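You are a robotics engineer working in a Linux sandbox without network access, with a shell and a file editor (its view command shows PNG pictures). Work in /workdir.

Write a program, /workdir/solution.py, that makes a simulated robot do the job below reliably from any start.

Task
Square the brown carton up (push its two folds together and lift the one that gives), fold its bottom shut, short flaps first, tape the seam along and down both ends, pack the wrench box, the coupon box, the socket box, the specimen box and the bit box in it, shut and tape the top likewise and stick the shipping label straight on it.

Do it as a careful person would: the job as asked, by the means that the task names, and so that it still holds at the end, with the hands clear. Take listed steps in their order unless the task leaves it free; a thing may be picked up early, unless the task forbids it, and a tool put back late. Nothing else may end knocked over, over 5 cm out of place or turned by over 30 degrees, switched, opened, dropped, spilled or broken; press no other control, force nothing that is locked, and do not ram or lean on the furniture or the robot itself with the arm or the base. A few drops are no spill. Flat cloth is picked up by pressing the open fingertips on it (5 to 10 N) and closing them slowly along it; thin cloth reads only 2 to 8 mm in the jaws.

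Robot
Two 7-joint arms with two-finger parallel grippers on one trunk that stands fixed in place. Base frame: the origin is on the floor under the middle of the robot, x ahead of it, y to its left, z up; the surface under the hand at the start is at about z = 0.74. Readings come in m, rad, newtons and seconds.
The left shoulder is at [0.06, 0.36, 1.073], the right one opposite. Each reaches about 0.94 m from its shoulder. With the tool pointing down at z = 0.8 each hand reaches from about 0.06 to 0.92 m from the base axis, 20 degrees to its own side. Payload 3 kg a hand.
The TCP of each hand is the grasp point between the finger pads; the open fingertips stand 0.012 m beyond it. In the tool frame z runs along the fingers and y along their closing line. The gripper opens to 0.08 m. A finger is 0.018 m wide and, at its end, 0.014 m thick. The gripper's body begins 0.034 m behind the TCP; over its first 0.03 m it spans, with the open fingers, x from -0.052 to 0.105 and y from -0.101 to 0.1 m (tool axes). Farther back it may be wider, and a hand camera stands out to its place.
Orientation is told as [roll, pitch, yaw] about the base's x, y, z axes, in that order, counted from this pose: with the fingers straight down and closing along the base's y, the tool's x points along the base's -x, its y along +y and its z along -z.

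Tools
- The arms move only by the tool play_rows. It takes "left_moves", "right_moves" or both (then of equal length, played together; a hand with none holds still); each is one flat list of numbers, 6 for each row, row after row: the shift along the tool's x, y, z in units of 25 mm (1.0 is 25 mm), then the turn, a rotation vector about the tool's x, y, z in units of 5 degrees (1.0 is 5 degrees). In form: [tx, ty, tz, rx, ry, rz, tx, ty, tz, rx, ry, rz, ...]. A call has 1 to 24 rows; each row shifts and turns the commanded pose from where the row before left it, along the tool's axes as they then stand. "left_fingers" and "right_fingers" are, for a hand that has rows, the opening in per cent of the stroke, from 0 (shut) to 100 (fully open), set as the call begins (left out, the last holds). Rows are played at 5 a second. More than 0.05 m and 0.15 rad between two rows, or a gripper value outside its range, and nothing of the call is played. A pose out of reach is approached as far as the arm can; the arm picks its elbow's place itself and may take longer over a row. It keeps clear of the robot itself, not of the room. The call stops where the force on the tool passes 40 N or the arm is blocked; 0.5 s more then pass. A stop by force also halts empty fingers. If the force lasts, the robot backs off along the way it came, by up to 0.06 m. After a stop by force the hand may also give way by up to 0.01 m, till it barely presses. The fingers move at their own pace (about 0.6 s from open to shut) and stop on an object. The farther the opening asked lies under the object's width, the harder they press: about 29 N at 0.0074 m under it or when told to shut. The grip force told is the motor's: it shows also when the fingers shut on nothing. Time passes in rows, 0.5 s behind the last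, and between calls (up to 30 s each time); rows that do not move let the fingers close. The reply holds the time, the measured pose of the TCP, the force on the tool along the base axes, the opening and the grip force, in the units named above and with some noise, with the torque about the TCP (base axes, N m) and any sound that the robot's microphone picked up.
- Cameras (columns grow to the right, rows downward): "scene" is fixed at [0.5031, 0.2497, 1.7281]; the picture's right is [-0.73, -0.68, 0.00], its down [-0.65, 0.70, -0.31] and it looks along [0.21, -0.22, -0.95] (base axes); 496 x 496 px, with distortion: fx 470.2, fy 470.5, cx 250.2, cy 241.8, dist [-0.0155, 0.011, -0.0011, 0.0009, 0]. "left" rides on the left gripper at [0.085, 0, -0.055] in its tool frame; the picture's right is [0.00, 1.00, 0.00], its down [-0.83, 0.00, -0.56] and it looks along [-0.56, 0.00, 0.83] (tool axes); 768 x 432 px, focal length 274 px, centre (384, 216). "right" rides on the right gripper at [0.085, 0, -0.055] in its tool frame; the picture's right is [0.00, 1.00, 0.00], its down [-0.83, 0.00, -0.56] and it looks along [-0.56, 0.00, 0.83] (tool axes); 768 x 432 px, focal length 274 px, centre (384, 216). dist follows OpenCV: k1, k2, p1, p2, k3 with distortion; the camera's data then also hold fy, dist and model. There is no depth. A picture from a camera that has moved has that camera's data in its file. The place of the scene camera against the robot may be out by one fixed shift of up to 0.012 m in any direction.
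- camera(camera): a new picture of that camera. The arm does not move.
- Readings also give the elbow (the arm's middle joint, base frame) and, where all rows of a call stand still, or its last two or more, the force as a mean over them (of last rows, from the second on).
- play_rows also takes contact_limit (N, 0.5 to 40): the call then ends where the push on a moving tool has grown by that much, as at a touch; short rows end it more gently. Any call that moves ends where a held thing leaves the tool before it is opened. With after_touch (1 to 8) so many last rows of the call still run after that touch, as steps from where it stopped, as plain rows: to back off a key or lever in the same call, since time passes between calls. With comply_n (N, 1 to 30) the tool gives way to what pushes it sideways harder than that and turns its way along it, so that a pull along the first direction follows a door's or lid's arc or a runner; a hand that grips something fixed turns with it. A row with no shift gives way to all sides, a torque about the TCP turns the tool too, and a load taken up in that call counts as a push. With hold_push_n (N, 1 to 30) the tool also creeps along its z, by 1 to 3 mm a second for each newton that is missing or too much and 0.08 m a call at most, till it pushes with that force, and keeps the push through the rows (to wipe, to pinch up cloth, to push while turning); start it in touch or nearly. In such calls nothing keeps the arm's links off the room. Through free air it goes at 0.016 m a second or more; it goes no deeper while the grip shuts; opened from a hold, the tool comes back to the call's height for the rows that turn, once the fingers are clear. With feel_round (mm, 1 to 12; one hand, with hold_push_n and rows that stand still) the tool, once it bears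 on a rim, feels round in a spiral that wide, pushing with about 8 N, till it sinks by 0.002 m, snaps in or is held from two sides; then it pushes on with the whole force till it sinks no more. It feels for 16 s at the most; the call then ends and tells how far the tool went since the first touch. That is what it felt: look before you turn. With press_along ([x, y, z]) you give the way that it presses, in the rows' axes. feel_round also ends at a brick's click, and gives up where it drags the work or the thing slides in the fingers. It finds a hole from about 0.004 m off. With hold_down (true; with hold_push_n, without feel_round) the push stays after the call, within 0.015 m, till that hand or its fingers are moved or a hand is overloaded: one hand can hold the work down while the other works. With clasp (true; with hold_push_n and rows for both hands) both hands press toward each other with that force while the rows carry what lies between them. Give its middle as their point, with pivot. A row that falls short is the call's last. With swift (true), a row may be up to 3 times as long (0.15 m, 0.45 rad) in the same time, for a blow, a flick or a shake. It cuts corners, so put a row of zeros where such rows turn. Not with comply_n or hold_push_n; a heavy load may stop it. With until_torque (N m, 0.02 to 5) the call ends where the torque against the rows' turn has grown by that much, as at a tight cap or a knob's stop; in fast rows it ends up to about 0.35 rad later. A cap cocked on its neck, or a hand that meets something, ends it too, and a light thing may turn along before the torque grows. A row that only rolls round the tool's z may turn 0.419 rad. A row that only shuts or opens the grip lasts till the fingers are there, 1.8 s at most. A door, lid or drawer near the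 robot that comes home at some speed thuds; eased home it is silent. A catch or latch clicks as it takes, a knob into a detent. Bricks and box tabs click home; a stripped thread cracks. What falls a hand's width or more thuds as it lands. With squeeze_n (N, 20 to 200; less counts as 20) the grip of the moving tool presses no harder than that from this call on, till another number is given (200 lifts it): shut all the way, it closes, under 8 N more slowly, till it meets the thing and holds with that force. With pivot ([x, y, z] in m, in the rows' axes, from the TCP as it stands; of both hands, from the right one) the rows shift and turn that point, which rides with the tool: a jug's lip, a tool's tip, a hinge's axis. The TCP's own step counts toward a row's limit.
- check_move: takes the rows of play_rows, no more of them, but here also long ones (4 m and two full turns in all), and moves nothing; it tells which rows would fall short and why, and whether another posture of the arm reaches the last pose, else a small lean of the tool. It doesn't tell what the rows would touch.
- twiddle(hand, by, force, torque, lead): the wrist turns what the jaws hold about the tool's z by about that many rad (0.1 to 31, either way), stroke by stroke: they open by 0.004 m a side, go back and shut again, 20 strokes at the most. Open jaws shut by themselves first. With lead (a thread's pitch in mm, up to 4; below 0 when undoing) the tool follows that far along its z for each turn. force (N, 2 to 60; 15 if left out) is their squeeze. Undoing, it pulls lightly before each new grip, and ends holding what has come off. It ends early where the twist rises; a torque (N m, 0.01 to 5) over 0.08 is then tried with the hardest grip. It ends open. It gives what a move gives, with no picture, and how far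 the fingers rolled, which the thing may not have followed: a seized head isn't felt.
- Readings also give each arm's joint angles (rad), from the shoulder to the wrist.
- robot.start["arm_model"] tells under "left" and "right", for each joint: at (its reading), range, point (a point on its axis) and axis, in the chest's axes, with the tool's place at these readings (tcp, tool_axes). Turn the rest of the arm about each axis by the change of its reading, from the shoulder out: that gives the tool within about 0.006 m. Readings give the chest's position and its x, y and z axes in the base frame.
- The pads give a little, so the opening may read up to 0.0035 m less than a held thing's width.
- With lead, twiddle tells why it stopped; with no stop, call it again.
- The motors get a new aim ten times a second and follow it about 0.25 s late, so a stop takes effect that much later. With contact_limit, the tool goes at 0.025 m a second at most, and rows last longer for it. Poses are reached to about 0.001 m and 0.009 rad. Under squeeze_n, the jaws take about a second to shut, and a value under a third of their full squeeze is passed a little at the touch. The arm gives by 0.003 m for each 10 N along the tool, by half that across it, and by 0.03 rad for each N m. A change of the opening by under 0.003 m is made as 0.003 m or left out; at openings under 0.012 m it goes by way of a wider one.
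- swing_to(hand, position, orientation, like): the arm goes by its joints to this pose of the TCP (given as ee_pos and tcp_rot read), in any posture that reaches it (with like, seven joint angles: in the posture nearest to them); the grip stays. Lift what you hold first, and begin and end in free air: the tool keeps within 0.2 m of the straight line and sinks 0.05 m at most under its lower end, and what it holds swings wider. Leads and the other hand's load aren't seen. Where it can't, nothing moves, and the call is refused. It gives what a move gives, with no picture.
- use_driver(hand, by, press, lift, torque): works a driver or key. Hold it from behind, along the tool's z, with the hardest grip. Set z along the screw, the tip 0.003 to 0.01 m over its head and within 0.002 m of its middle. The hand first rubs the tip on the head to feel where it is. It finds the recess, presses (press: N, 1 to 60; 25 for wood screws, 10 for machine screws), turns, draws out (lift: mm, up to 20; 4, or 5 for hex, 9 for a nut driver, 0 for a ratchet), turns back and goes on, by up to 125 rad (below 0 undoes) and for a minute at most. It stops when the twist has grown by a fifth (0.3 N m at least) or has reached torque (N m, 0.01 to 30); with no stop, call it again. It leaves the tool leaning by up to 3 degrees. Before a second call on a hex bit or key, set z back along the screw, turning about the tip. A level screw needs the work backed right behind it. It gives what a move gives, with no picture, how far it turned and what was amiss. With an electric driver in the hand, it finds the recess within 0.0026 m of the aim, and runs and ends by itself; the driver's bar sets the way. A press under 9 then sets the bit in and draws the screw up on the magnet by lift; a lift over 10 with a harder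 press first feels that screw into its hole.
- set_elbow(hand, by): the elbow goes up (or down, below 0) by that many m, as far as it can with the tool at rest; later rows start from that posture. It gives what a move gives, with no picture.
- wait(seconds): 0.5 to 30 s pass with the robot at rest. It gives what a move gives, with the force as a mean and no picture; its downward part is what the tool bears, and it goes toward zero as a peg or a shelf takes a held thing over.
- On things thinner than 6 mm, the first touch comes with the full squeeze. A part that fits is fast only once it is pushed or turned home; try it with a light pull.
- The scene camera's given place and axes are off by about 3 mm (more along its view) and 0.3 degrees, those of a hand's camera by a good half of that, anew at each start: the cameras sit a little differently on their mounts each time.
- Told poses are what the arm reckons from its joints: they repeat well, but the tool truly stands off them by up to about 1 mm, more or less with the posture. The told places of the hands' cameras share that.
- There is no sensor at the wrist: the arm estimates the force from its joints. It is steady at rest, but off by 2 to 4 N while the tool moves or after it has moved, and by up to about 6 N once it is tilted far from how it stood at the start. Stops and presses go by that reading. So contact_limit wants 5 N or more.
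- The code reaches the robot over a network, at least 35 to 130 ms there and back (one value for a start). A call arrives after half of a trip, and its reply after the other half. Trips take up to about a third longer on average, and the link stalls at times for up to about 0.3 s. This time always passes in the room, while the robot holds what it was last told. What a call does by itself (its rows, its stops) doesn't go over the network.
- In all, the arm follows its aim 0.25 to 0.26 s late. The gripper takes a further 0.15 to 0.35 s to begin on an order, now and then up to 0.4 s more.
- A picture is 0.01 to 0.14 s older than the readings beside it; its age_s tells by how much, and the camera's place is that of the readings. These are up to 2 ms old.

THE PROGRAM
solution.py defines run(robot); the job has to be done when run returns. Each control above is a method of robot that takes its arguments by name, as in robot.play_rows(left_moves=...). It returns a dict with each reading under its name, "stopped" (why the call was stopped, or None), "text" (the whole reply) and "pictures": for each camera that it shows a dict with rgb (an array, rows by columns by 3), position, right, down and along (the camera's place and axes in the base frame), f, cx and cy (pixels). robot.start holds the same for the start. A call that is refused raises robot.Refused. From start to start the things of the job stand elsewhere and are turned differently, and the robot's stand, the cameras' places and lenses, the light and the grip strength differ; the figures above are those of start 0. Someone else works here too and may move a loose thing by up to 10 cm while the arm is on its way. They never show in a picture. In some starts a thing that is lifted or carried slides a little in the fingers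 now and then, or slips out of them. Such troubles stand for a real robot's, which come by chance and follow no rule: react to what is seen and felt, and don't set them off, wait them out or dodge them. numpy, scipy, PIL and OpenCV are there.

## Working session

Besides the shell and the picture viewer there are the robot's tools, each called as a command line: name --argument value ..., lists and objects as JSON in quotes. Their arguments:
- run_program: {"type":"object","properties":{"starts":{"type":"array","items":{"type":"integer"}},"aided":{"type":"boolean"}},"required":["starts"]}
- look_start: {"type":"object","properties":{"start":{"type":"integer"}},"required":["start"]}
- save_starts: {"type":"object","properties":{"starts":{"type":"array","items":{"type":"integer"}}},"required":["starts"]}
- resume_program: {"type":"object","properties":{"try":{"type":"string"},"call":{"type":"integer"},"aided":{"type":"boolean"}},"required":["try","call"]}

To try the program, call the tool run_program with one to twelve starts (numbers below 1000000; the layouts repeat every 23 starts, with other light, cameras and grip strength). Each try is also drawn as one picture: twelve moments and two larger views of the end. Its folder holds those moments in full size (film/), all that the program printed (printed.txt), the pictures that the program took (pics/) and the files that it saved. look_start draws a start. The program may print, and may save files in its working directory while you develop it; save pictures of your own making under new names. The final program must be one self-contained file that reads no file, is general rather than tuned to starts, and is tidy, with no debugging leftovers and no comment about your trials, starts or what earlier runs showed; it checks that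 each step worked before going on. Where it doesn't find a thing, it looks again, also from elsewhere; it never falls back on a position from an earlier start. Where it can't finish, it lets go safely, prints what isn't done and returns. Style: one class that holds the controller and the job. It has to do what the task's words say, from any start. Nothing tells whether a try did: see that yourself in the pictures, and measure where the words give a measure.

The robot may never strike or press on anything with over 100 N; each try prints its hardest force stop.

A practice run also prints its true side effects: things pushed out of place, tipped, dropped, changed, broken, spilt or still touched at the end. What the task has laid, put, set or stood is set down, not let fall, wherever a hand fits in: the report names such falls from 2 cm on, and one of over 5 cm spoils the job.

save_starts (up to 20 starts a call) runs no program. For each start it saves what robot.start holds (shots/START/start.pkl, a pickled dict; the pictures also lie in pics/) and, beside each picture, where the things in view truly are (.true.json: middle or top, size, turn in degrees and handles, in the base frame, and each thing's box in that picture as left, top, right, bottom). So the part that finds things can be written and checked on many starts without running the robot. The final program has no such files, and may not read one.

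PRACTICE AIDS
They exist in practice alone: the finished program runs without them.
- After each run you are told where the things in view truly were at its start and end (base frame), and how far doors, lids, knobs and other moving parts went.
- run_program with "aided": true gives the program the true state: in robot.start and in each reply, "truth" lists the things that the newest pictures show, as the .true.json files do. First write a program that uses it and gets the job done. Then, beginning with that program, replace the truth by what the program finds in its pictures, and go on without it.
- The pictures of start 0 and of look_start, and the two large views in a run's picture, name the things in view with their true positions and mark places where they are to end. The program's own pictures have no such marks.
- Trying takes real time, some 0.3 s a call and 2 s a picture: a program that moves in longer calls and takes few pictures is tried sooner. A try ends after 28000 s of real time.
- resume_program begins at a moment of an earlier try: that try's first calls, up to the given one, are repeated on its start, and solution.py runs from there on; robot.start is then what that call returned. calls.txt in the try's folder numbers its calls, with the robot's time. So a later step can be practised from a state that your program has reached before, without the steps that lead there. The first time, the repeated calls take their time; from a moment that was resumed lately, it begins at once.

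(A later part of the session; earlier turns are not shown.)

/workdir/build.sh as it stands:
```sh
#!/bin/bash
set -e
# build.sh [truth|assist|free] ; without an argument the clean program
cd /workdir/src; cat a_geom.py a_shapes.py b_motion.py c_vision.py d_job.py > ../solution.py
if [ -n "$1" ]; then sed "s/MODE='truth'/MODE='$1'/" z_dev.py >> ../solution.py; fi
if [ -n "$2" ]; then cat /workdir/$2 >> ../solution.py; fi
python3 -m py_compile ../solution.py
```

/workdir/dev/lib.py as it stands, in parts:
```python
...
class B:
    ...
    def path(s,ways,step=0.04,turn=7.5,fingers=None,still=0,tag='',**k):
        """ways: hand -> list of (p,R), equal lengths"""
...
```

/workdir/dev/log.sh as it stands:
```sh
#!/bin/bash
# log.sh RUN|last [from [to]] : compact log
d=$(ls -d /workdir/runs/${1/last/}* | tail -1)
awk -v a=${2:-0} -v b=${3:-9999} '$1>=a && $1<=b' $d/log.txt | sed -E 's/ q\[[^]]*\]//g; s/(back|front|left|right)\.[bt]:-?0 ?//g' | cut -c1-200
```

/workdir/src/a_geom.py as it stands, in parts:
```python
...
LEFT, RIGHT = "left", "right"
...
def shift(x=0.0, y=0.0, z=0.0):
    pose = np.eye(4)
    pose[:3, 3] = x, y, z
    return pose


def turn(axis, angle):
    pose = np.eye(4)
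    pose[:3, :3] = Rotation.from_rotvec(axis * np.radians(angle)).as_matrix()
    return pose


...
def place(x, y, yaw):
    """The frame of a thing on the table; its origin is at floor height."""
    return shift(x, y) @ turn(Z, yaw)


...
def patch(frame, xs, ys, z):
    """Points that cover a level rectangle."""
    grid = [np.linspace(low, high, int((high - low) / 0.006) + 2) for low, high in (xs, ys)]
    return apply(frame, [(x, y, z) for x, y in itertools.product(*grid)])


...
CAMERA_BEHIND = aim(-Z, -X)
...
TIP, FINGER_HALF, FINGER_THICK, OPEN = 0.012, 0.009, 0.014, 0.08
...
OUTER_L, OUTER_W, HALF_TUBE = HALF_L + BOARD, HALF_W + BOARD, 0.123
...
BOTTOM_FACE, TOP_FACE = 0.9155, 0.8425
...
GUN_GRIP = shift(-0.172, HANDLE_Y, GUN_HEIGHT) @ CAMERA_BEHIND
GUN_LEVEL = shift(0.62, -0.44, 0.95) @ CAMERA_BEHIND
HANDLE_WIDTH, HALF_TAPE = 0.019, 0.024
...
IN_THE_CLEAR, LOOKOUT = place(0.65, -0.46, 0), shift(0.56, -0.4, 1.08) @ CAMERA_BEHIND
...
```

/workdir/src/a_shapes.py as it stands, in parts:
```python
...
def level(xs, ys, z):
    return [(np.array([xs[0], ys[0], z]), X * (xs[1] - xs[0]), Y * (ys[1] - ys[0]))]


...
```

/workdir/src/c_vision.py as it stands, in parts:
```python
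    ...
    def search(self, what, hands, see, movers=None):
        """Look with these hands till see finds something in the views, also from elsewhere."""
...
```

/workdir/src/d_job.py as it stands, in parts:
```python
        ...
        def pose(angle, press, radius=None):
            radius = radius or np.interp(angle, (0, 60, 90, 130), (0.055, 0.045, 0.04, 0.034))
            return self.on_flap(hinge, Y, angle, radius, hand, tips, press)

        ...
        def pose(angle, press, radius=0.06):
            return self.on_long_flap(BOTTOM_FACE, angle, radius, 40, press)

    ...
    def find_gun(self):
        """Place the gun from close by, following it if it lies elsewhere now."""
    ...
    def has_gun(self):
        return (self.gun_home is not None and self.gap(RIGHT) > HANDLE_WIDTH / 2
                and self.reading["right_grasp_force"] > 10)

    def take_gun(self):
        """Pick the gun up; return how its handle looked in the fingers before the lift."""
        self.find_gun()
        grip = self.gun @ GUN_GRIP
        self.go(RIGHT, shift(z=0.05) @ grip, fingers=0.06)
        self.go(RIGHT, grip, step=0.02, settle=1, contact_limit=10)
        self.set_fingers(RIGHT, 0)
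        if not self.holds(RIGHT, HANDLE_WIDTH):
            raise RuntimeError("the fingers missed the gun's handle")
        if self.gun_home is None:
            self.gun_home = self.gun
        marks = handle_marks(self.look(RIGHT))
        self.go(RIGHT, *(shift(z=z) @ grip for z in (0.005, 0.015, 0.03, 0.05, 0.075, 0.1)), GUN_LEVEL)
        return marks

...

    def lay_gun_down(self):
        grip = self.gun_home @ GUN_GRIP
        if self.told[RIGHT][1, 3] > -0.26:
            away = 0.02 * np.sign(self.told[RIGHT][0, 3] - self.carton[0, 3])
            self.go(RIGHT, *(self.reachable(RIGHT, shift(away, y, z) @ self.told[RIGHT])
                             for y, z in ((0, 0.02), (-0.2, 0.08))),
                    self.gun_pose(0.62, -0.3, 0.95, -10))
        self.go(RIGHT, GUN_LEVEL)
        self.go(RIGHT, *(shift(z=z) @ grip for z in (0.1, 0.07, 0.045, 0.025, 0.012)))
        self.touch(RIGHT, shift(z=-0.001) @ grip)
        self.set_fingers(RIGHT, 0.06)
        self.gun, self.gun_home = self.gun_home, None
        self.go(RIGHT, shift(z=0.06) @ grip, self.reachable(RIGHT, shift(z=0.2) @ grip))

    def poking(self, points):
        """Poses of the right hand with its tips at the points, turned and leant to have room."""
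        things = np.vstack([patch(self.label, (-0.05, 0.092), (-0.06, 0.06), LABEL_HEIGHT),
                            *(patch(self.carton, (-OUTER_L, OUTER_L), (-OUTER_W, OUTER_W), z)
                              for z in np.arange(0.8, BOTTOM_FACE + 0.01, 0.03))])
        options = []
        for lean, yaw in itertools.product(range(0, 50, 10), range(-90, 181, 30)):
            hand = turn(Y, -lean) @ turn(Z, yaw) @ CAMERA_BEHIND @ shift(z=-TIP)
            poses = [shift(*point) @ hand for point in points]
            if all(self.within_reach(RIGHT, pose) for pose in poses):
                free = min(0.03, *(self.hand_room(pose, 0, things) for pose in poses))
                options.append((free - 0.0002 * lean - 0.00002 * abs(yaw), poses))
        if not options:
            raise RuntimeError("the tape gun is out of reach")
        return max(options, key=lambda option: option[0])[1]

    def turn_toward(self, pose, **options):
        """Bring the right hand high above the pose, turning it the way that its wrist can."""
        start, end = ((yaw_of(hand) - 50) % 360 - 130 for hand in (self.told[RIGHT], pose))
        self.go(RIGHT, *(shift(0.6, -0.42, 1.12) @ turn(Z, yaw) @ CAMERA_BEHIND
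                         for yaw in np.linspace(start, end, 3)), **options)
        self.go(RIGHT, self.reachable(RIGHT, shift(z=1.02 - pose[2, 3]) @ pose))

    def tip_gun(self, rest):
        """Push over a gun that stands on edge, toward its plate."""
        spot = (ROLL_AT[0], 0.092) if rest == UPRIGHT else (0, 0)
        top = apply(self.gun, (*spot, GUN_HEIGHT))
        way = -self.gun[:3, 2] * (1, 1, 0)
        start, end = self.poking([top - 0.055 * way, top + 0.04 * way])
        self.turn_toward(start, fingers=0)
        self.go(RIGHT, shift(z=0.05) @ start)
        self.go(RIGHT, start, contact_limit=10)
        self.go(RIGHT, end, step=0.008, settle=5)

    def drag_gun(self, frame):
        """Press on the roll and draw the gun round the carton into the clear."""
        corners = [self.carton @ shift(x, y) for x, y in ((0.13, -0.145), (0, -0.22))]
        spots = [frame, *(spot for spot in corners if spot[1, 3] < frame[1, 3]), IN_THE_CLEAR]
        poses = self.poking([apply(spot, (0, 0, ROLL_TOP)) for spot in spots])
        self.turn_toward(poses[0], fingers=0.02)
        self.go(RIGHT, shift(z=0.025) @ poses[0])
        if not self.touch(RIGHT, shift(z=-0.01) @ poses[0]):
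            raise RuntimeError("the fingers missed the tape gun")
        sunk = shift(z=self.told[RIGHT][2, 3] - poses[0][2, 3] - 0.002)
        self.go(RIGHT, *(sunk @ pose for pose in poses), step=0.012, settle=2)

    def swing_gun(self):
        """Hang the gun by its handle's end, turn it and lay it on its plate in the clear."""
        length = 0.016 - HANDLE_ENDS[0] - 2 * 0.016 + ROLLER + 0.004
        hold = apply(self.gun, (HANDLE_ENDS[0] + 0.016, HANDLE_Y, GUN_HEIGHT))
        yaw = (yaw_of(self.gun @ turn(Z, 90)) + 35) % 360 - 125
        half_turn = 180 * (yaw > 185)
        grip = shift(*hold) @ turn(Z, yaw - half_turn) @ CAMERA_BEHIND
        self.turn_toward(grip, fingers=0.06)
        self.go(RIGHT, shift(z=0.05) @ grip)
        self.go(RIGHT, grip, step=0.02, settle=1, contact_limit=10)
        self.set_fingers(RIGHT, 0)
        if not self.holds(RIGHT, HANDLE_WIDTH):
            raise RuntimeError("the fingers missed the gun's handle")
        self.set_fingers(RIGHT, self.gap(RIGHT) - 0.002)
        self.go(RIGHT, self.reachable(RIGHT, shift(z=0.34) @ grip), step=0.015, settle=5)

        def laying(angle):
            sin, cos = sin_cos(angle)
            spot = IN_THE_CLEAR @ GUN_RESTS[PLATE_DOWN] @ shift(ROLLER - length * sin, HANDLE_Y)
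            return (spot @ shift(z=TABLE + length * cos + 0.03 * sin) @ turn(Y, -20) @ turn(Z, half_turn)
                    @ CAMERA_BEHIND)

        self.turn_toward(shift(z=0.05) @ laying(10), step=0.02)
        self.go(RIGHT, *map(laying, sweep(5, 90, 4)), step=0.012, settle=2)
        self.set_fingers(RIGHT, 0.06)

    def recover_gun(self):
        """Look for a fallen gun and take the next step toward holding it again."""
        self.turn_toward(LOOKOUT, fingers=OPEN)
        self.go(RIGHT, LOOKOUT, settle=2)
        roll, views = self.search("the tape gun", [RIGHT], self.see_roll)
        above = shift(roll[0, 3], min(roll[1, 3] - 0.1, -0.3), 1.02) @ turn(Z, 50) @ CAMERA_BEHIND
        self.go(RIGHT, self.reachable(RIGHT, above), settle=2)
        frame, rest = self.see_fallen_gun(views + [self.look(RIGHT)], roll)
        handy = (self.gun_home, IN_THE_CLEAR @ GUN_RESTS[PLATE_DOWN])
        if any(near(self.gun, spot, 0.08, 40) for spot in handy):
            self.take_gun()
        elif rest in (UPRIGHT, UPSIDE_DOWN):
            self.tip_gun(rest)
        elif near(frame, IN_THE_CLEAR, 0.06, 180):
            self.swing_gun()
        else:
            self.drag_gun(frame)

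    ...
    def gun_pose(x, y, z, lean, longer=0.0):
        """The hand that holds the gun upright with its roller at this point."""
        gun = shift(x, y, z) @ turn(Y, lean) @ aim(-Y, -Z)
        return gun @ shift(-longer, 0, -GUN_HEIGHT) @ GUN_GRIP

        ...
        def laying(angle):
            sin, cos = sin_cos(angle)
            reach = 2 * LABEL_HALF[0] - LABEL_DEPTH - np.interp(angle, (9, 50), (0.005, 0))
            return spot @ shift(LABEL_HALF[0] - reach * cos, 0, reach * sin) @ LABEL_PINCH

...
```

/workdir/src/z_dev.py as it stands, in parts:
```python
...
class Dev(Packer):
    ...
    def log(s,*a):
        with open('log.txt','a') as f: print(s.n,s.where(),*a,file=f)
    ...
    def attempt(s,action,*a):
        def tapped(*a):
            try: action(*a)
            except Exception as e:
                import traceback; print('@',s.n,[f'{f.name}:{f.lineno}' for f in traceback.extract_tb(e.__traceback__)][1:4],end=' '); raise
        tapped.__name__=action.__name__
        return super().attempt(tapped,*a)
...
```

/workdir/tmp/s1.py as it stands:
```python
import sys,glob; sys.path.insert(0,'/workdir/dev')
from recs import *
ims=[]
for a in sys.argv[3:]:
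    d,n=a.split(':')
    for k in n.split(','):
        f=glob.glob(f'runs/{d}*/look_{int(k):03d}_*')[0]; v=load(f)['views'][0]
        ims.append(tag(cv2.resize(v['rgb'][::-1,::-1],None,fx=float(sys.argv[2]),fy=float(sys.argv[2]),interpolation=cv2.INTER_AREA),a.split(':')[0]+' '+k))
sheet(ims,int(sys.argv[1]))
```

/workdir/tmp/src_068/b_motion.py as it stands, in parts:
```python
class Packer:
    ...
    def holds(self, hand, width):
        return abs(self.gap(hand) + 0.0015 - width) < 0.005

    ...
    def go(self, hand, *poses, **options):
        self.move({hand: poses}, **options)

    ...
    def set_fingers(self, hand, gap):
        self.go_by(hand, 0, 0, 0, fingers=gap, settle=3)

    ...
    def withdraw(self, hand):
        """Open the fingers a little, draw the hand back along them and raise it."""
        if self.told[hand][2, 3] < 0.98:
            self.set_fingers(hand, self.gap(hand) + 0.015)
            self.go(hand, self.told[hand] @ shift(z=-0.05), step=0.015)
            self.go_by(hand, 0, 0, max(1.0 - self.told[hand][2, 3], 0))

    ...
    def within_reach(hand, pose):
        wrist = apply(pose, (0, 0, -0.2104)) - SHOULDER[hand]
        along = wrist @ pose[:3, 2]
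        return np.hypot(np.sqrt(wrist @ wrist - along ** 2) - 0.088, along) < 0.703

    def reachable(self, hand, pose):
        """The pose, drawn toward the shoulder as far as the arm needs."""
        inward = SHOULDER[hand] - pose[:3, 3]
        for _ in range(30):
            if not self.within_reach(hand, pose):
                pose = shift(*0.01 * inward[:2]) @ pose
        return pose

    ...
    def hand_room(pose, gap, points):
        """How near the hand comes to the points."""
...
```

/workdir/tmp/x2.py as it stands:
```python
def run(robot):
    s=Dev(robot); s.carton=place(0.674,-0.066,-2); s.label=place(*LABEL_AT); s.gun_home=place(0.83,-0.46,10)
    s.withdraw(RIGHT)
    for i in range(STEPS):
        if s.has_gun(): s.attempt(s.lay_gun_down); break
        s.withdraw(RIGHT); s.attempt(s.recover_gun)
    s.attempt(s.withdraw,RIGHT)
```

```bash
cd /workdir; cat > dev/g.sh <<'E'
#!/bin/bash
# g.sh START STEPS : build the gun recovery test with label and gun home of try 068
L=$(grep -m1 ' label ok' runs/068_start$1/log.txt | sed -E 's/.*\] \[([0-9.]+) ([-0-9.]+)\] ([-0-9.]+).*/\1,\2,\3/' | head -1)
python3 - $1 $2 <<'P'
import re,sys
t=open(f'/workdir/runs/068_start{sys.argv[1]}/log.txt').read()
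g=lambda k:','.join(re.search(k+r' ok (?:\[[ \d]+\] )+\[([\d.]+) ([-\d.]+)\] ([-\d.]+)',t).groups())
open('/workdir/tmp/x2.py','w').write(f'''def run(robot):
    s=Dev(robot); s.carton=place(0.674,-0.066,-2); s.label=place({g('label')}); s.gun_home=place({g('gun')})
    for i in range({sys.argv[2]}):
        if s.has_gun(): s.attempt(s.lay_gun_down); break
        s.withdraw(RIGHT); s.attempt(s.recover_gun)
    if not s.has_gun(): s.attempt(s.withdraw,RIGHT)
''')
P
./build.sh dev tmp/x2.py; sed -n 2p tmp/x2.py
E
chmod +x dev/g.sh; dev/g.sh 50 2
```

```text
    s=Dev(robot); s.carton=place(0.674,-0.066,-2); s.label=place(0.956,-0.340,3.4); s.gun_home=place(0.924,-0.585,-7.9)
```

resume_program --try "069_start50" --call 93 --aided true

```text
start 50: the program ran to its end; ended at 348 s after 36 calls; force stops 0; side effects: sp carton back bottom is still touched; sp carton front bottom is still touched; picture: runs/077_start50/film.png
truly, at the start (base frame, m): brown carton middle [0.717, -0.027, 0.742], turned -96.0 degrees; wrench box middle [0.71, 0.318, 0.751], turned 29.0 degrees; brown carton inside top [0.675, -0.023, 0.818], turned -96.0 degrees; coupon box middle [0.7, 0.163, 0.752], turned -99.0 degrees; socket box middle [0.597, 0.169, 0.756], turned -92.0 degrees; specimen box middle [0.789, 0.174, 0.755], turned -96.0 degrees; bit box middle [0.867, 0.165, 0.754], turned -54.0 degrees; shipping label middle [0.958, -0.336, 0.815], turned -86.0 degrees; brown carton back bottom flap middle [0.615, -0.167, 0.751], turned to 0.0 degrees (shut 90.0, open 0.0); brown carton back wall middle [0.701, -0.176, 0.751], turned to 178.0 degrees (shut 90.0, open 0.0); brown carton front bottom flap middle [0.631, -0.018, 0.742], turned to 0.0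 degrees (shut 90.0, open 0.0); brown carton left bottom flap middle [0.638, 0.011, 0.748], turned to 0.0 degrees (shut 90.0, open 0.0); brown carton back top flap middle [0.787, -0.185, 0.751], turned to 0.0 degrees (shut 90.0, open 0.0); brown carton left wall middle [0.72, 0.003, 0.748], turned to 2.0 degrees (shut 90.0, open 0.0); brown carton front top flap middle [0.803, -0.036, 0.742], turned to 0.0 degrees (shut 90.0, open 0.0); brown carton left top flap middle [0.802, -0.006, 0.748], turned to 0.0 degrees (shut 90.0, open 0.0)
truly, at the end (base frame, m): brown carton middle [0.675, 0.008, 0.864], turned 178.0 degrees; wrench box middle [0.71, 0.318, 0.751], turned 29.0 degrees; brown carton inside top [0.673, -0.068, 0.906], turned 178.0 degrees; coupon box middle [0.7, 0.163, 0.752], turned -99.0 degrees; socket box middle [0.597, 0.169, 0.756], turned -92.0 degrees; specimen box middle [0.789, 0.174, 0.755], turned -96.0 degrees; bit box middle [0.867, 0.165, 0.754], turned -54.0 degrees; shipping label middle [0.958, -0.336, 0.815], turned -86.0 degrees; brown carton right bottom flap middle [0.601, -0.067, 0.908], turned to 91.0 degrees (shut 90.0, open 0.0); brown carton back bottom flap middle [0.666, -0.107, 0.915], turned to 86.1 degrees (shut 90.0, open 0.0); brown carton right wall middle [0.563, -0.065, 0.864], turned to 87.7 degrees (shut 90.0, open 0.0); brown carton front bottom flap middle [0.674, -0.03, 0.915], turned to 85.7 degrees (shut 90.0, open 0.0); brown carton back wall middle [0.665, -0.145, 0.864], turned to 92.3 degrees (shut 90.0, open 0.0); brown carton left bottom flap middle [0.739, -0.069, 0.906], turned to 93.2 degrees (shut 90.0, open 0.0); brown carton right top flap middle [0.563, -0.065, 0.781], turned to -0.0 degrees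 (shut 90.0, open 0.0); brown carton front top flap middle [0.675, 0.008, 0.778], turned to 0.7 degrees (shut 90.0, open 0.0)
truly, parts that move: brown carton back bottom flap turns from 90 (shut) to 0 (open) degrees: 0 at the start, 0 to 89.7 on the way, 86.1 at the end; brown carton back wall turns from 90 (shut) to 0 (open) degrees: 178 at the start, 92.3 to 178 on the way, 92.3 at the end; brown carton front bottom flap turns from 90 (shut) to 0 (open) degrees: 0 at the start, 0 to 89.8 on the way, 85.7 at the end; brown carton left bottom flap turns from 90 (shut) to 0 (open) degrees: 0 at the start, 0 to 93.3 on the way, 93.2 at the end; brown carton back top flap turns from 90 (shut) to 0 (open) degrees: 0 at the start, 0 to 1.7 on the way, 1.4 at the end; brown carton left wall turns from 90 (shut) to 0 (open) degrees: 2 at the start, 2 to 2 on the way, 2 at the end; brown carton front top flap turns from 90 (shut) to 0 (open) degrees: 0 at the start, 0 to 0.7 on the way, 0.7 at the end; brown carton left top flap turns from 90 (shut) to 0 (open) degrees: 0 at the start, 0 to 0 on the way, 0 at the end
6 fallen 1 [0.717 -0.337] -126 None
10 touch:503 stopped in row 14 (right hand): the force on the tool changed by as much as was asked; the
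20 fallen 1 [0.669 -0.425] -125 None
```

```bash
cd /workdir; dev/log.sh 077; ls runs/077_start50/film runs/077_start50/pics; python3 - <<'E'
import cv2,numpy as np,glob
fs=sorted(glob.glob('/workdir/runs/077_start50/film/*'))
print([cv2.imread(f).shape for f in fs])
E
```

```text
1 turn_toward:1026 217s r e[-0.4 -0.2 0.2] F[-0 -1 -1] g80.0/0
2 turn_toward:1028 218s r e[-0.1 -0.4 0.0] F[1 -1 1] g80.0/0
3 recover_gun:1082 219s r e[-0.4 -0.1 0.3] F[-1 -1 -0] g80.0/0
4 recover_gun:1083 look right
5 recover_gun:1085 223s r e[-0.4 -1.0 0.1] F[-1 -1 0] g80.0/0
6 recover_gun:1086 look right
7 turn_toward:1026 255s r e[0.2 0.9 0.1] F[-0 -1 0] g20.0/0
8 turn_toward:1028 257s r e[1.0 0.3 -0.7] F[-2 -1 1] g20.0/0
9 drag_gun:1047 258s r e[1.4 -1.2 -0.1] F[0 -2 1] g20.0/0
10 touch:503 262s r e[0.8 -1.7 16.1] F[-0 -2 2] g20.0/1 stopped in row 14 (right hand): the force on the tool changed by as much as was asked; the commanded pose now lies on the row's line, as far alo
11 drag_gun:1051 265s r e[-0.3 0.3 0.4] F[-0 1 4] g20.0/0
12 withdraw:518 267s r e[-0.7 0.1 0.5] F[-1 1 4] g35.2/1
13 withdraw:519 268s r e[-0.1 0.9 -0.4] F[0 -0 -0] g35.2/0
14 withdraw:520 270s r e[-0.1 0.3 -0.9] F[0 -1 -0] g35.2/0
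15 turn_toward:1026 271s r e[0.6 -0.4 -0.3] F[-1 0 1] g80.0/0
16 turn_toward:1028 272s r e[0.5 0.1 -0.4] F[-1 -2 0] g80.0/0
17 recover_gun:1082 274s r e[0.6 0.1 -0.1] F[-0 -1 -0] g80.0/0
18 recover_gun:1083 look right
19 recover_gun:1085 277s r e[-0.1 -0.4 -1.3] F[-0 -1 1] g80.0/0
20 recover_gun:1086 look right
21 turn_toward:1026 307s r e[0.0 0.5 1.2] F[-0 -1 1] g60.0/0
22 turn_toward:1028 309s r e[0.7 0.3 0.4] F[-0 -1 0] g60.0/0
23 swing_gun:1061 310s r e[0.5 1.5 1.5] F[-1 -1 0] g60.0/0
24 swing_gun:1062 313s r e[-0.5 1.3 0.4] F[-0 -1 2] g60.0/0
25 swing_gun:1063 315s r e[0.0 1.6 0.5] F[-1 -1 1] g21.8/42
26 swing_gun:1066 317s r e[-0.1 1.8 0.5] F[-2 -1 1] g22.0/13
27 swing_gun:1067 322s r e[1.1 0.2 0.7] F[-1 -2 -4] g22.0/13
28 swing_gun:1067 323s r e[1.2 0.2 0.7] F[-1 -2 -4] g22.0/13
29 turn_toward:1026 328s r e[1.3 0.6 0.4] F[-0 -1 -4] g22.0/13
30 turn_toward:1028 330s r e[0.6 0.1 4.7] F[0 -1 4] g23.2/17
31 swing_gun:1076 335s r e[-0.6 0.8 2.0] F[-0 -0 -1] g22.2/14
32 swing_gun:1076 340s r e[-0.6 1.7 0.3] F[2 -0 -2] g22.0/13
33 swing_gun:1077 343s r e[-0.7 1.7 0.4] F[1 -1 -1] g60.0/0
34 withdraw:518 345s r e[-0.1 2.1 0.6] F[1 -1 -0] g75.0/0
35 withdraw:519 346s r e[-0.5 1.6 1.1] F[1 0 -1] g75.0/0
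36 withdraw:520 348s r e[1.0 0.5 1.2] F[-0 1 -1] g75.0/0
runs/077_start50/film:
00_215s.png
01_215s.png
02_215s.png
03_255s.png
04_269s.png
05_269s.png
06_307s.png
07_307s.png
08_323s.png
09_341s.png
10_341s.png
11_348s.png

runs/077_start50/pics:
120_scene.json
120_scene.png
124_right.json
124_right.png
126_right.json
126_right.png
140_right.json
140_right.png
142_right.json
142_right.png
[(400, 640, 3), (400, 640, 3), (400, 640, 3), (400, 640, 3), (400, 640, 3), (400, 640, 3), (400, 640, 3), (400, 640, 3), (400, 640, 3), (400, 640, 3), (400, 640, 3), (400, 640, 3)]
```

View /workdir/runs/077_start50/film.png

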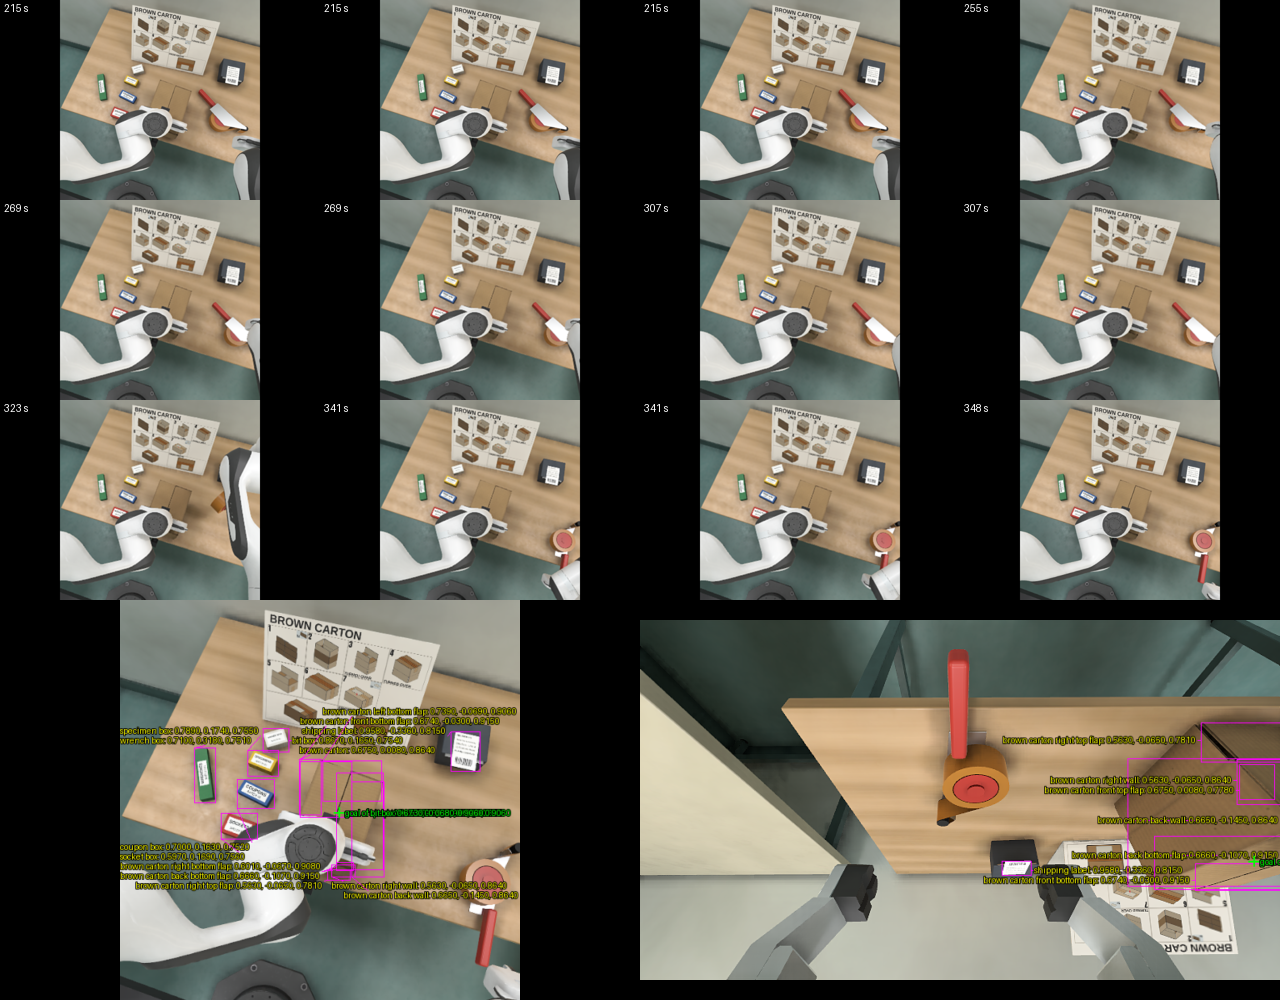

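```bash
cd /workdir; cat > dev/ed.py <<'E'
def sub(f,a,b):
    f='/workdir/src/'+f; s=open(f).read(); assert s.count(a)==1,(f,a,s.count(a)); open(f,'w').write(s.replace(a,b))
E
python3 - <<'E'
import sys; sys.path.insert(0,'dev')
from ed import sub
sub('d_job.py','''    def lay_gun_down(self):
        grip = self.gun_home @ GUN_GRIP
        if self.told[RIGHT][1, 3] > -0.26:
            away = 0.02 * np.sign(self.told[RIGHT][0, 3] - self.carton[0, 3])
            self.go(RIGHT, *(self.reachable(RIGHT, shift(away, y, z) @ self.told[RIGHT])
                             for y, z in ((0, 0.02), (-0.2, 0.08))),
                    self.gun_pose(0.62, -0.3, 0.95, -10))
        self.go(RIGHT, GUN_LEVEL)
''','''    def leave_seam(self):
        """Bring the right hand, if it is on its side for taping, off the carton and level."""
        hand = self.told[RIGHT]
        if hand[2, 2] > -0.6:
            if hand[1, 3] > -0.26:
                away = 0.02 * np.sign(hand[0, 3] - self.carton[0, 3])
                self.go(RIGHT, *(self.reachable(RIGHT, shift(away, y, z) @ hand)
                                 for y, z in ((0, 0.02), (-0.2, 0.08))),
                        self.gun_pose(0.62, -0.3, 0.95, -10))
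            self.go(RIGHT, GUN_LEVEL)

    def lay_gun_down(self):
        grip = self.gun_home @ GUN_GRIP
        self.leave_seam()
''')
sub('d_job.py','''    def turn_toward(self, pose, **options):
        """Bring the right hand high above the pose, turning it the way that its wrist can."""
''','''    def turn_toward(self, pose, above, **options):
        """Bring the right hand that far above the pose, turning it the way that its wrist can."""
''')
sub('d_job.py','''        self.go(RIGHT, self.reachable(RIGHT, shift(z=1.02 - pose[2, 3]) @ pose))
''','''        self.go(RIGHT, self.reachable(RIGHT, shift(z=above) @ pose), settle=2, **options)
''')
sub('d_job.py','self.turn_toward(start, fingers=0)','self.turn_toward(start, 0.18, fingers=0)')
sub('d_job.py','self.turn_toward(poses[0], fingers=0.02)','self.turn_toward(poses[0], 0.22, fingers=0.02)')
sub('d_job.py','self.turn_toward(grip, fingers=0.06)','self.turn_toward(grip, 0.22, fingers=0.06)')
sub('d_job.py','self.turn_toward(shift(z=0.05) @ laying(10), step=0.02)','self.turn_toward(laying(5), 0.04, step=0.02)')
sub('d_job.py','poses[0][2, 3] - 0.002)','poses[0][2, 3] - 0.004)')
sub('d_job.py','''        self.turn_toward(LOOKOUT, fingers=OPEN)
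        self.go(RIGHT, LOOKOUT, settle=2)
''','''        self.leave_seam()
        self.turn_toward(LOOKOUT, 0, fingers=OPEN)
''')
E
dev/g.sh 54 6
```

```text
    s=Dev(robot); s.carton=place(0.674,-0.066,-2); s.label=place(0.843,-0.342,4.8); s.gun_home=place(0.890,-0.560,2.4)
```

resume_program --try "071_start54" --call 93

```text
start 54: the program ran to its end; ended at 534 s after 72 calls; force stops 2, the hardest at 49 N; side effects: sp carton back bottom is still touched; sp carton front bottom is still touched; picture: runs/078_start54/film.png
truly, at the start (base frame, m): brown carton middle [0.752, -0.014, 0.742], turned -92.0 degrees; wrench box middle [0.783, 0.326, 0.751], turned 4.0 degrees; brown carton inside top [0.71, -0.013, 0.818], turned -92.0 degrees; coupon box middle [0.72, 0.206, 0.752], turned -85.0 degrees; socket box middle [0.625, 0.268, 0.756], turned -79.0 degrees; specimen box middle [0.816, 0.222, 0.755], turned -81.0 degrees; bit box middle [0.883, 0.13, 0.754], turned -111.0 degrees; shipping label middle [0.843, -0.338, 0.815], turned -85.0 degrees; brown carton back bottom flap middle [0.66, -0.161, 0.751], turned to 0.0 degrees (shut 90.0, open 0.0); brown carton back wall middle [0.746, -0.164, 0.751], turned to 178.0 degrees (shut 90.0, open 0.0); brown carton left bottom flap middle [0.671, 0.019, 0.748], turned to 0.0 degrees (shut 90.0, open 0.0); brown carton back top flap middle [0.833, -0.167, 0.751], turned to 0.0 degrees (shut 90.0, open 0.0); label feeder middle [0.876, -0.335, 0.777], turned -85.0 degrees; brown carton left wall middle [0.753, 0.016, 0.748], turned to 2.0 degrees (shut 90.0, open 0.0); brown carton front bottom flap middle [0.666, -0.011, 0.742], turned to 0.0 degrees (shut 90.0, open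 0.0); red tape gun middle [0.748, -0.513, 0.769], turned 3.0 degrees
truly, at the end (base frame, m): brown carton middle [0.671, 0.025, 0.864], turned -173.0 degrees; wrench box middle [0.783, 0.326, 0.751], turned 4.0 degrees; brown carton inside top [0.68, -0.051, 0.906], turned -173.0 degrees; coupon box middle [0.72, 0.206, 0.752], turned -85.0 degrees; socket box middle [0.625, 0.268, 0.756], turned -79.0 degrees; specimen box middle [0.816, 0.222, 0.755], turned -81.0 degrees; bit box middle [0.883, 0.13, 0.754], turned -111.0 degrees; brown carton right bottom flap middle [0.609, -0.061, 0.907], turned to 91.1 degrees (shut 90.0, open 0.0); brown carton back bottom flap middle [0.679, -0.09, 0.916], turned to 84.6 degrees (shut 90.0, open 0.0); brown carton right wall middle [0.571, -0.065, 0.864], turned to 87.4 degrees (shut 90.0, open 0.0); brown carton front bottom flap middle [0.676, -0.013, 0.916], turned to 84.1 degrees (shut 90.0, open 0.0); brown carton back wall middle [0.683, -0.128, 0.864], turned to 92.6 degrees (shut 90.0, open 0.0); brown carton left bottom flap middle [0.745, -0.042, 0.908], turned to 90.4 degrees (shut 90.0, open 0.0); brown carton right top flap middle [0.571, -0.064, 0.782], turned to -0.0 degrees (shut 90.0, open 0.0); brown carton back top flap middle [0.683, -0.128, 0.778], turned to 0.4 degrees (shut 90.0, open 0.0); brown carton left wall middle [0.783, -0.039, 0.864], turned to 87.4 degrees (shut 90.0, open 0.0)
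truly, parts that move: brown carton back bottom flap turns from 90 (shut) to 0 (open) degrees: 0 at the start, -2.2 to 89.2 on the way, 84.6 at the end; brown carton back wall turns from 90 (shut) to 0 (open) degrees: 178 at the start, 45 to 178 on the way, 92.6 at the end; brown carton left bottom flap turns from 90 (shut) to 0 (open) degrees: 0 at the start, 0 to 150.1 on the way, 90.4 at the end; brown carton back top flap turns from 90 (shut) to 0 (open) degrees: 0 at the start, -0.4 to 2.8 on the way, 0.4 at the end; brown carton left wall turns from 90 (shut) to 0 (open) degrees: 2 at the start, 2 to 135 on the way, 87.4 at the end; brown carton front bottom flap turns from 90 (shut) to 0 (open) degrees: 0 at the start, 0 to 88.8 on the way, 84.1 at the end; brown carton left top flap turns from 90 (shut) to 0 (open) degrees: 0 at the start, 0 to 0 on the way, -0 at the end; brown carton front top flap turns from 90 (shut) to 0 (open) degrees: 0 at the start, 0 to 1.4 on the way, 0.7 at the end
5 fallen 3 [0.775 -0.299] -131 None
18 fallen 3 [0.760 -0.252] -172 None
31 fallen 0 [0.748 -0.191] -169 None
@ 35 ['recover_gun:1101', 'drag_gun:1055'] Trouble in recover_gun: the fingers missed the tape gun
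43 fallen 0 [0.747 -0.191] -170 None
46 drag_gun:1053 stopped in row 5 (right hand): the force on the tool passed its limit at 45 N (the reading
@ 46 ['recover_gun:1101', 'drag_gun:1053', 'go:487'] Trouble in recover_gun: the move was stopped: stopped in row 5 (right hand): the force on the tool passed its limit at 45 N (the readings are from after the stop); the commanded pose is now the measured one
54 fallen 0 [0.746 -0.191] -170 None
57 drag_gun:1053 stopped in row 5 (right hand): the force on the tool passed its limit at 49 N (the reading
@ 57 ['recover_gun:1101', 'drag_gun:1053', 'go:487'] Trouble in recover_gun: the move was stopped: stopped in row 5 (right hand): the force on the tool passed its limit at 49 N (the readings are from after the stop); the commanded pose is now the measured one
65 fallen 0 [0.747 -0.192] -169 None
@ 69 ['recover_gun:1101', 'drag_gun:1055'] Trouble in recover_gun: the fingers missed the tape gun
```

```bash
cd /workdir; dev/log.sh 078 1 47| cut -c1-120; python3 tmp/s1.py 3 0.55 078:4,5,17,18,30,31
```

```text
1 turn_toward:1032 213s r e[-0.7 0.0 0.3] F[2 -2 -1] g80.0/0
2 turn_toward:1034 214s r e[-0.1 0.0 -0.2] F[4 1 2] g80.0/0
3 recover_gun:1089 look right
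4 recover_gun:1091 218s r e[-0.6 -0.4 0.9] F[1 -0 0] g80.0/0
5 recover_gun:1092 look right
6 turn_toward:1032 250s r e[0.0 -0.1 -0.2] F[2 -2 -0] g0.0/17
7 turn_toward:1034 252s r e[0.4 -0.6 -0.4] F[1 -1 -1] g0.0/17
8 tip_gun:1043 253s r e[0.7 0.0 0.2] F[1 -1 0] g0.0/17
9 tip_gun:1044 256s r e[1.0 -0.3 0.2] F[4 1 2] g0.0/17
10 tip_gun:1045 260s r e[1.5 -0.9 -0.4] F[4 -2 -2] g0.0/18
11 withdraw:518 262s r e[1.4 -0.9 -0.3] F[4 -2 -2] g15.0/0
12 withdraw:519 263s r e[1.2 -0.4 -0.1] F[3 -1 -0] g15.0/0
13 withdraw:520 264s r e[0.8 -0.6 0.0] F[4 -0 -0] g15.0/0
14 turn_toward:1032 266s r e[0.1 -0.2 -1.3] F[1 -1 1] g80.0/0
15 turn_toward:1034 267s r e[0.2 -0.5 -0.5] F[3 -0 0] g80.0/0
16 recover_gun:1089 look right
17 recover_gun:1091 271s r e[0.9 -0.2 0.2] F[2 0 -0] g80.0/0
18 recover_gun:1092 look right
19 turn_toward:1032 302s r e[-0.5 0.1 0.0] F[4 -1 3] g0.0/17
20 turn_toward:1034 304s r e[-0.2 0.1 -0.2] F[4 1 1] g0.0/18
21 tip_gun:1043 305s r e[0.3 -0.4 0.3] F[2 -0 2] g0.0/18
22 tip_gun:1044 308s r e[0.2 -0.6 0.1] F[3 1 -0] g0.0/17
23 tip_gun:1045 312s r e[0.5 -1.2 0.1] F[2 2 -1] g0.0/17
24 withdraw:518 313s r e[0.5 -1.1 -0.6] F[2 1 -0] g15.0/0
25 withdraw:519 315s r e[-0.1 -0.6 0.1] F[3 0 1] g15.0/0
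26 withdraw:520 316s r e[-0.7 -0.2 -0.4] F[2 -0 1] g15.0/0
27 turn_toward:1032 320s r e[-1.3 -0.6 -0.4] F[3 -2 -1] g80.0/0
28 turn_toward:1034 321s r e[-1.1 -0.8 -0.5] F[4 -0 1] g80.0/0
29 recover_gun:1089 look right
30 recover_gun:1091 325s r e[0.6 0.5 0.4] F[4 -0 -0] g80.0/0
31 recover_gun:1092 look right
32 turn_toward:1032 358s r e[-0.9 0.1 -0.3] F[4 -0 0] g20.2/0
33 turn_toward:1034 360s r e[-0.8 -0.5 -0.8] F[2 1 0] g20.2/0
34 drag_gun:1053 364s r e[0.3 -0.9 -0.1] F[4 0 1] g20.2/0
35 touch:503 368s r e[-0.1 -1.1 14.1] F[6 0 1] g20.2/0
36 withdraw:518 370s r e[0.1 -1.1 13.4] F[4 -0 0] g35.2/0
37 withdraw:519 371s r e[-0.3 -1.1 13.4] F[2 -1 -0] g35.2/0
38 withdraw:520 373s r e[-0.7 -1.0 13.8] F[1 -0 1] g35.2/0
39 turn_toward:1032 378s r e[-0.6 0.0 13.6] F[1 -1 1] g80.0/0
40 turn_toward:1034 379s r e[-0.9 -0.2 13.5] F[0 -2 1] g80.0/0
41 recover_gun:1089 look right
42 recover_gun:1091 382s r e[0.5 0.2 0.5] F[3 -0 1] g80.0/0
43 recover_gun:1092 look right
44 turn_toward:1032 416s r e[-0.2 -0.2 -0.5] F[4 -1 2] g20.2/0
45 turn_toward:1034 419s r e[0.1 0.0 -0.3] F[4 -2 1] g20.2/0
46 drag_gun:1053 421s r e[3.2 5.2 25.0] F[4 -2 8] g20.2/0 stopped in row 5 (right hand): the force on the tool passed it
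47 withdraw:518 424s r e[0.0 -0.4 0.7] F[4 -1 3] g35.2/0Traceback (most recent call last):
  File "/workdir/tmp/s1.py", line 7, in <module>
    f=glob.glob(f'runs/{d}*/look_{int(k):03d}_*')[0]; v=load(f)['views'][0]
      ~~~~~~~~~~~~~~~~~~~~~~~~~~~~~~~~~~~~~~~~~~~^^^
IndexError: list index out of range
```

View /workdir/tmp/m.png

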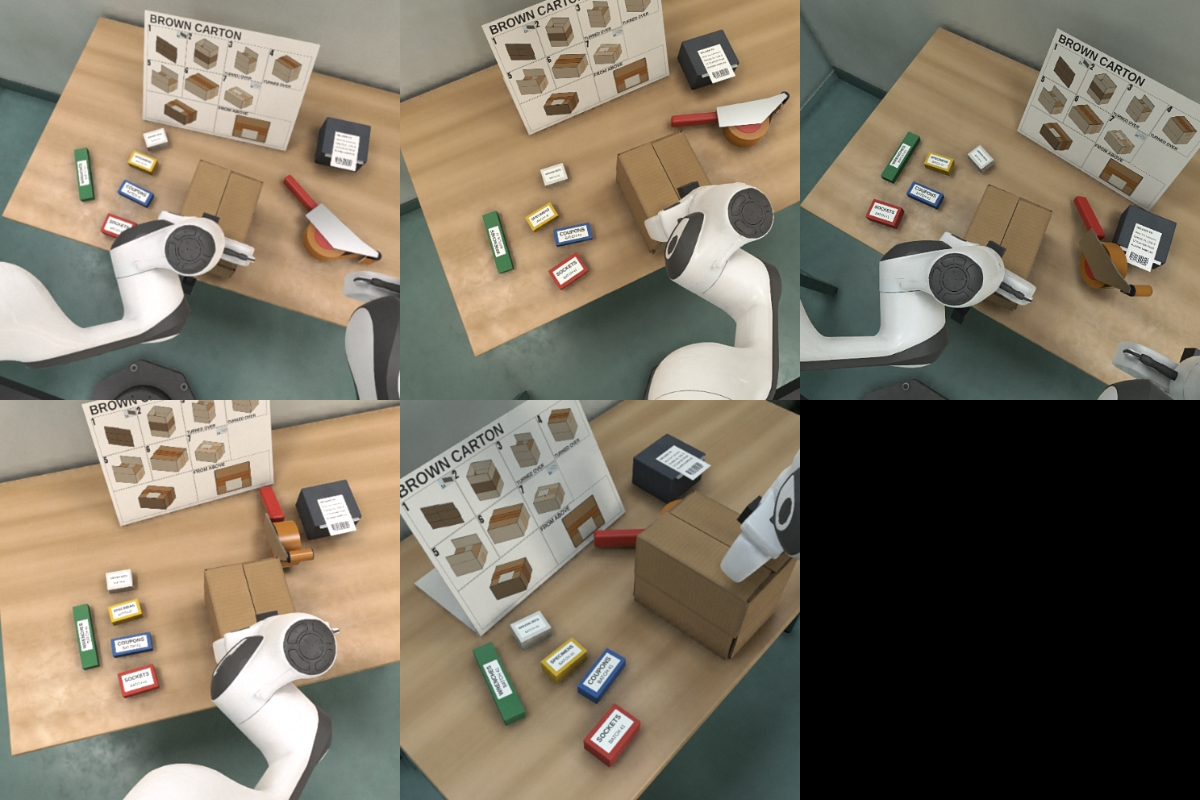

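```bash
cd /workdir; grep -E '^(35|69|34) ' runs/078_start54/log.txt; grep -E '^10 ' runs/077_start50/log.txt; python3 tmp/s1.py 3 0.55 078:3,5,16,18,29,31
```

```text
34 drag_gun:1053 364s r e[0.3 -0.9 -0.1] F[4 0 1] g20.2/0 q[-0.5 1.2 1.1 1.5 -1.1 1.2 -0.8]
35 touch:503 368s r e[-0.1 -1.1 14.1] F[6 0 1] g20.2/0 q[-0.6 1.6 1.4 1.4 -1.5 1.4 -0.8]
69 touch:503 529s r e[2.6 -7.4 25.6] F[4 1 2] g20.0/0 q[-0.6 1.6 1.5 1.4 -1.6 1.5 -0.7]
10 touch:503 262s r e[0.8 -1.7 16.1] F[-0 -2 2] g20.0/1 q[0.1 0.7 -0.0 1.8 0.0 0.7 0.0] stopped in row 14 (right hand): the force on the tool changed by as much as was asked; the commanded pose now lies on the row's line, as far along as the tool got
```

View /workdir/tmp/m.png

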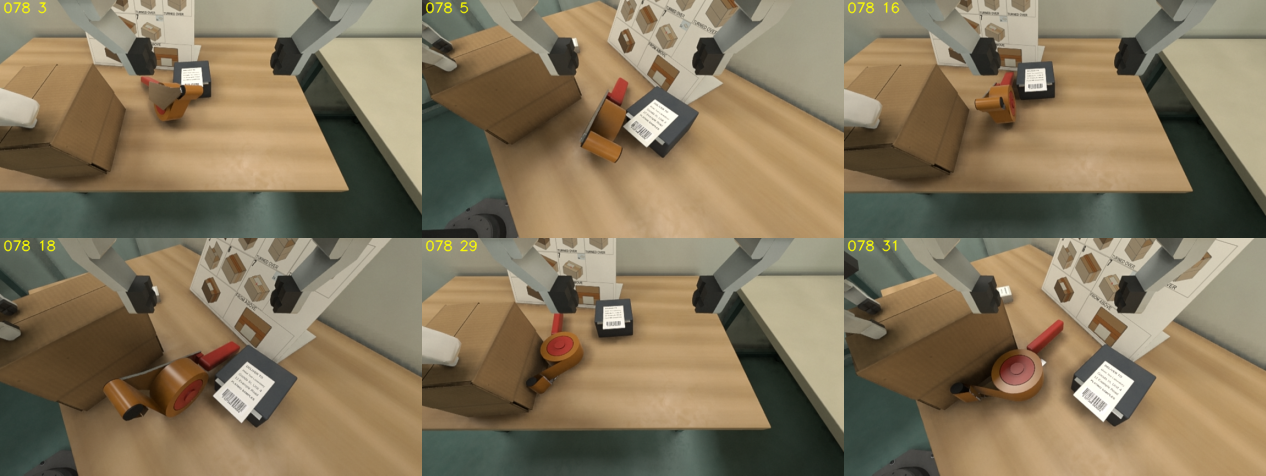

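```bash
cd /workdir; python3 - <<'E'
import sys; sys.path.insert(0,'dev')
from ed import sub
sub('d_job.py','''                            *(patch(self.carton, (-OUTER_L, OUTER_L), (-OUTER_W, OUTER_W), z)
                              for z in np.arange(0.8, BOTTOM_FACE + 0.01, 0.03))])
        options = []
        for lean, yaw in itertools.product(range(0, 50, 10), range(-90, 181, 30)):
            hand = turn(Y, -lean) @ turn(Z, yaw) @ CAMERA_BEHIND @ shift(z=-TIP)
            poses = [shift(*point) @ hand for point in points]
            if all(self.within_reach(RIGHT, pose) for pose in poses):
                free = min(0.03, *(self.hand_room(pose, 0, things) for pose in poses))
                options.append((free - 0.0002 * lean - 0.00002 * abs(yaw), poses))
''','''                            patch(self.told[LEFT], (-0.08, 0.12), (-0.15, 0.15), -0.07),
                            *(patch(self.carton, (-OUTER_L, OUTER_L), (-OUTER_W, OUTER_W), z)
                              for z in (0.86, BOTTOM_FACE))])
        options = []
        for ahead, inward, yaw in itertools.product((0, 15, 30, 45), (0, 15, 30), range(-60, 151, 30)):
            hand = turn(X, inward) @ turn(Y, -ahead) @ turn(Z, yaw) @ CAMERA_BEHIND @ shift(z=-TIP)
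            poses = [shift(*point) @ hand for point in points]
            if all(self.within_reach(RIGHT, pose) for pose in poses):
                free = min(0.05, *(self.hand_room(pose, 0, things) for pose in poses))
                options.append((free - 0.0003 * np.hypot(ahead, inward) - 0.00002 * abs(yaw), poses))
''')
sub('d_job.py','''        self.go(RIGHT, shift(z=0.05) @ start)
        self.go(RIGHT, start, contact_limit=10)
''','''        self.go(RIGHT, start, contact_limit=10)
''')
sub('d_job.py','''        self.go(RIGHT, shift(z=0.025) @ poses[0])
''','''        self.go(RIGHT, shift(z=0.025) @ poses[0], contact_limit=10)
''')
sub('d_job.py','''        self.go(RIGHT, shift(z=0.05) @ grip)
        self.go(RIGHT, grip, step=0.02, settle=1, contact_limit=10)
        self.set_fingers(RIGHT, 0)
        if not self.holds(RIGHT, HANDLE_WIDTH):
            raise RuntimeError("the fingers missed the gun's handle")
        self.set_fingers(RIGHT, self.gap''','''        self.grip_handle(grip)
        self.set_fingers(RIGHT, self.gap''')
sub('d_job.py','''    def take_gun(self):
        """Pick the gun up; return how its handle looked in the fingers before the lift."""
        self.find_gun()
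        grip = self.gun @ GUN_GRIP
        self.go(RIGHT, shift(z=0.05) @ grip, fingers=0.06)
        self.go(RIGHT, grip, step=0.02, settle=1, contact_limit=10)
        self.set_fingers(RIGHT, 0)
        if not self.holds(RIGHT, HANDLE_WIDTH):
            raise RuntimeError("the fingers missed the gun's handle")
''','''    def grip_handle(self, grip):
        self.go(RIGHT, shift(z=0.05) @ grip, fingers=0.06)
        self.go(RIGHT, grip, step=0.02, settle=1, contact_limit=10)
        self.set_fingers(RIGHT, 0)
        if not self.holds(RIGHT, HANDLE_WIDTH):
            raise RuntimeError("the fingers missed the gun's handle")

    def take_gun(self):
        """Pick the gun up; return how its handle looked in the fingers before the lift."""
        self.find_gun()
        grip = self.gun @ GUN_GRIP
        self.grip_handle(grip)
''')
E
dev/g.sh 54 5; sed -n '115,130p' runs/078_start54/calls.txt
```

```text
    s=Dev(robot); s.carton=place(0.674,-0.066,-2); s.label=place(0.843,-0.342,4.8); s.gun_home=place(0.890,-0.560,2.4)
115 307.7 s play_rows
116 311.6 s play_rows
117 313.4 s play_rows
118 314.7 s play_rows
119 315.7 s play_rows
120 320.0 s play_rows
121 321.4 s play_rows
122 321.4 s camera
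123 324.8 s play_rows
124 324.8 s camera
125 357.8 s play_rows
126 360.5 s play_rows
127 363.5 s play_rows
128 368.5 s play_rows
129 370.1 s play_rows
130 371.4 s play_rows
```

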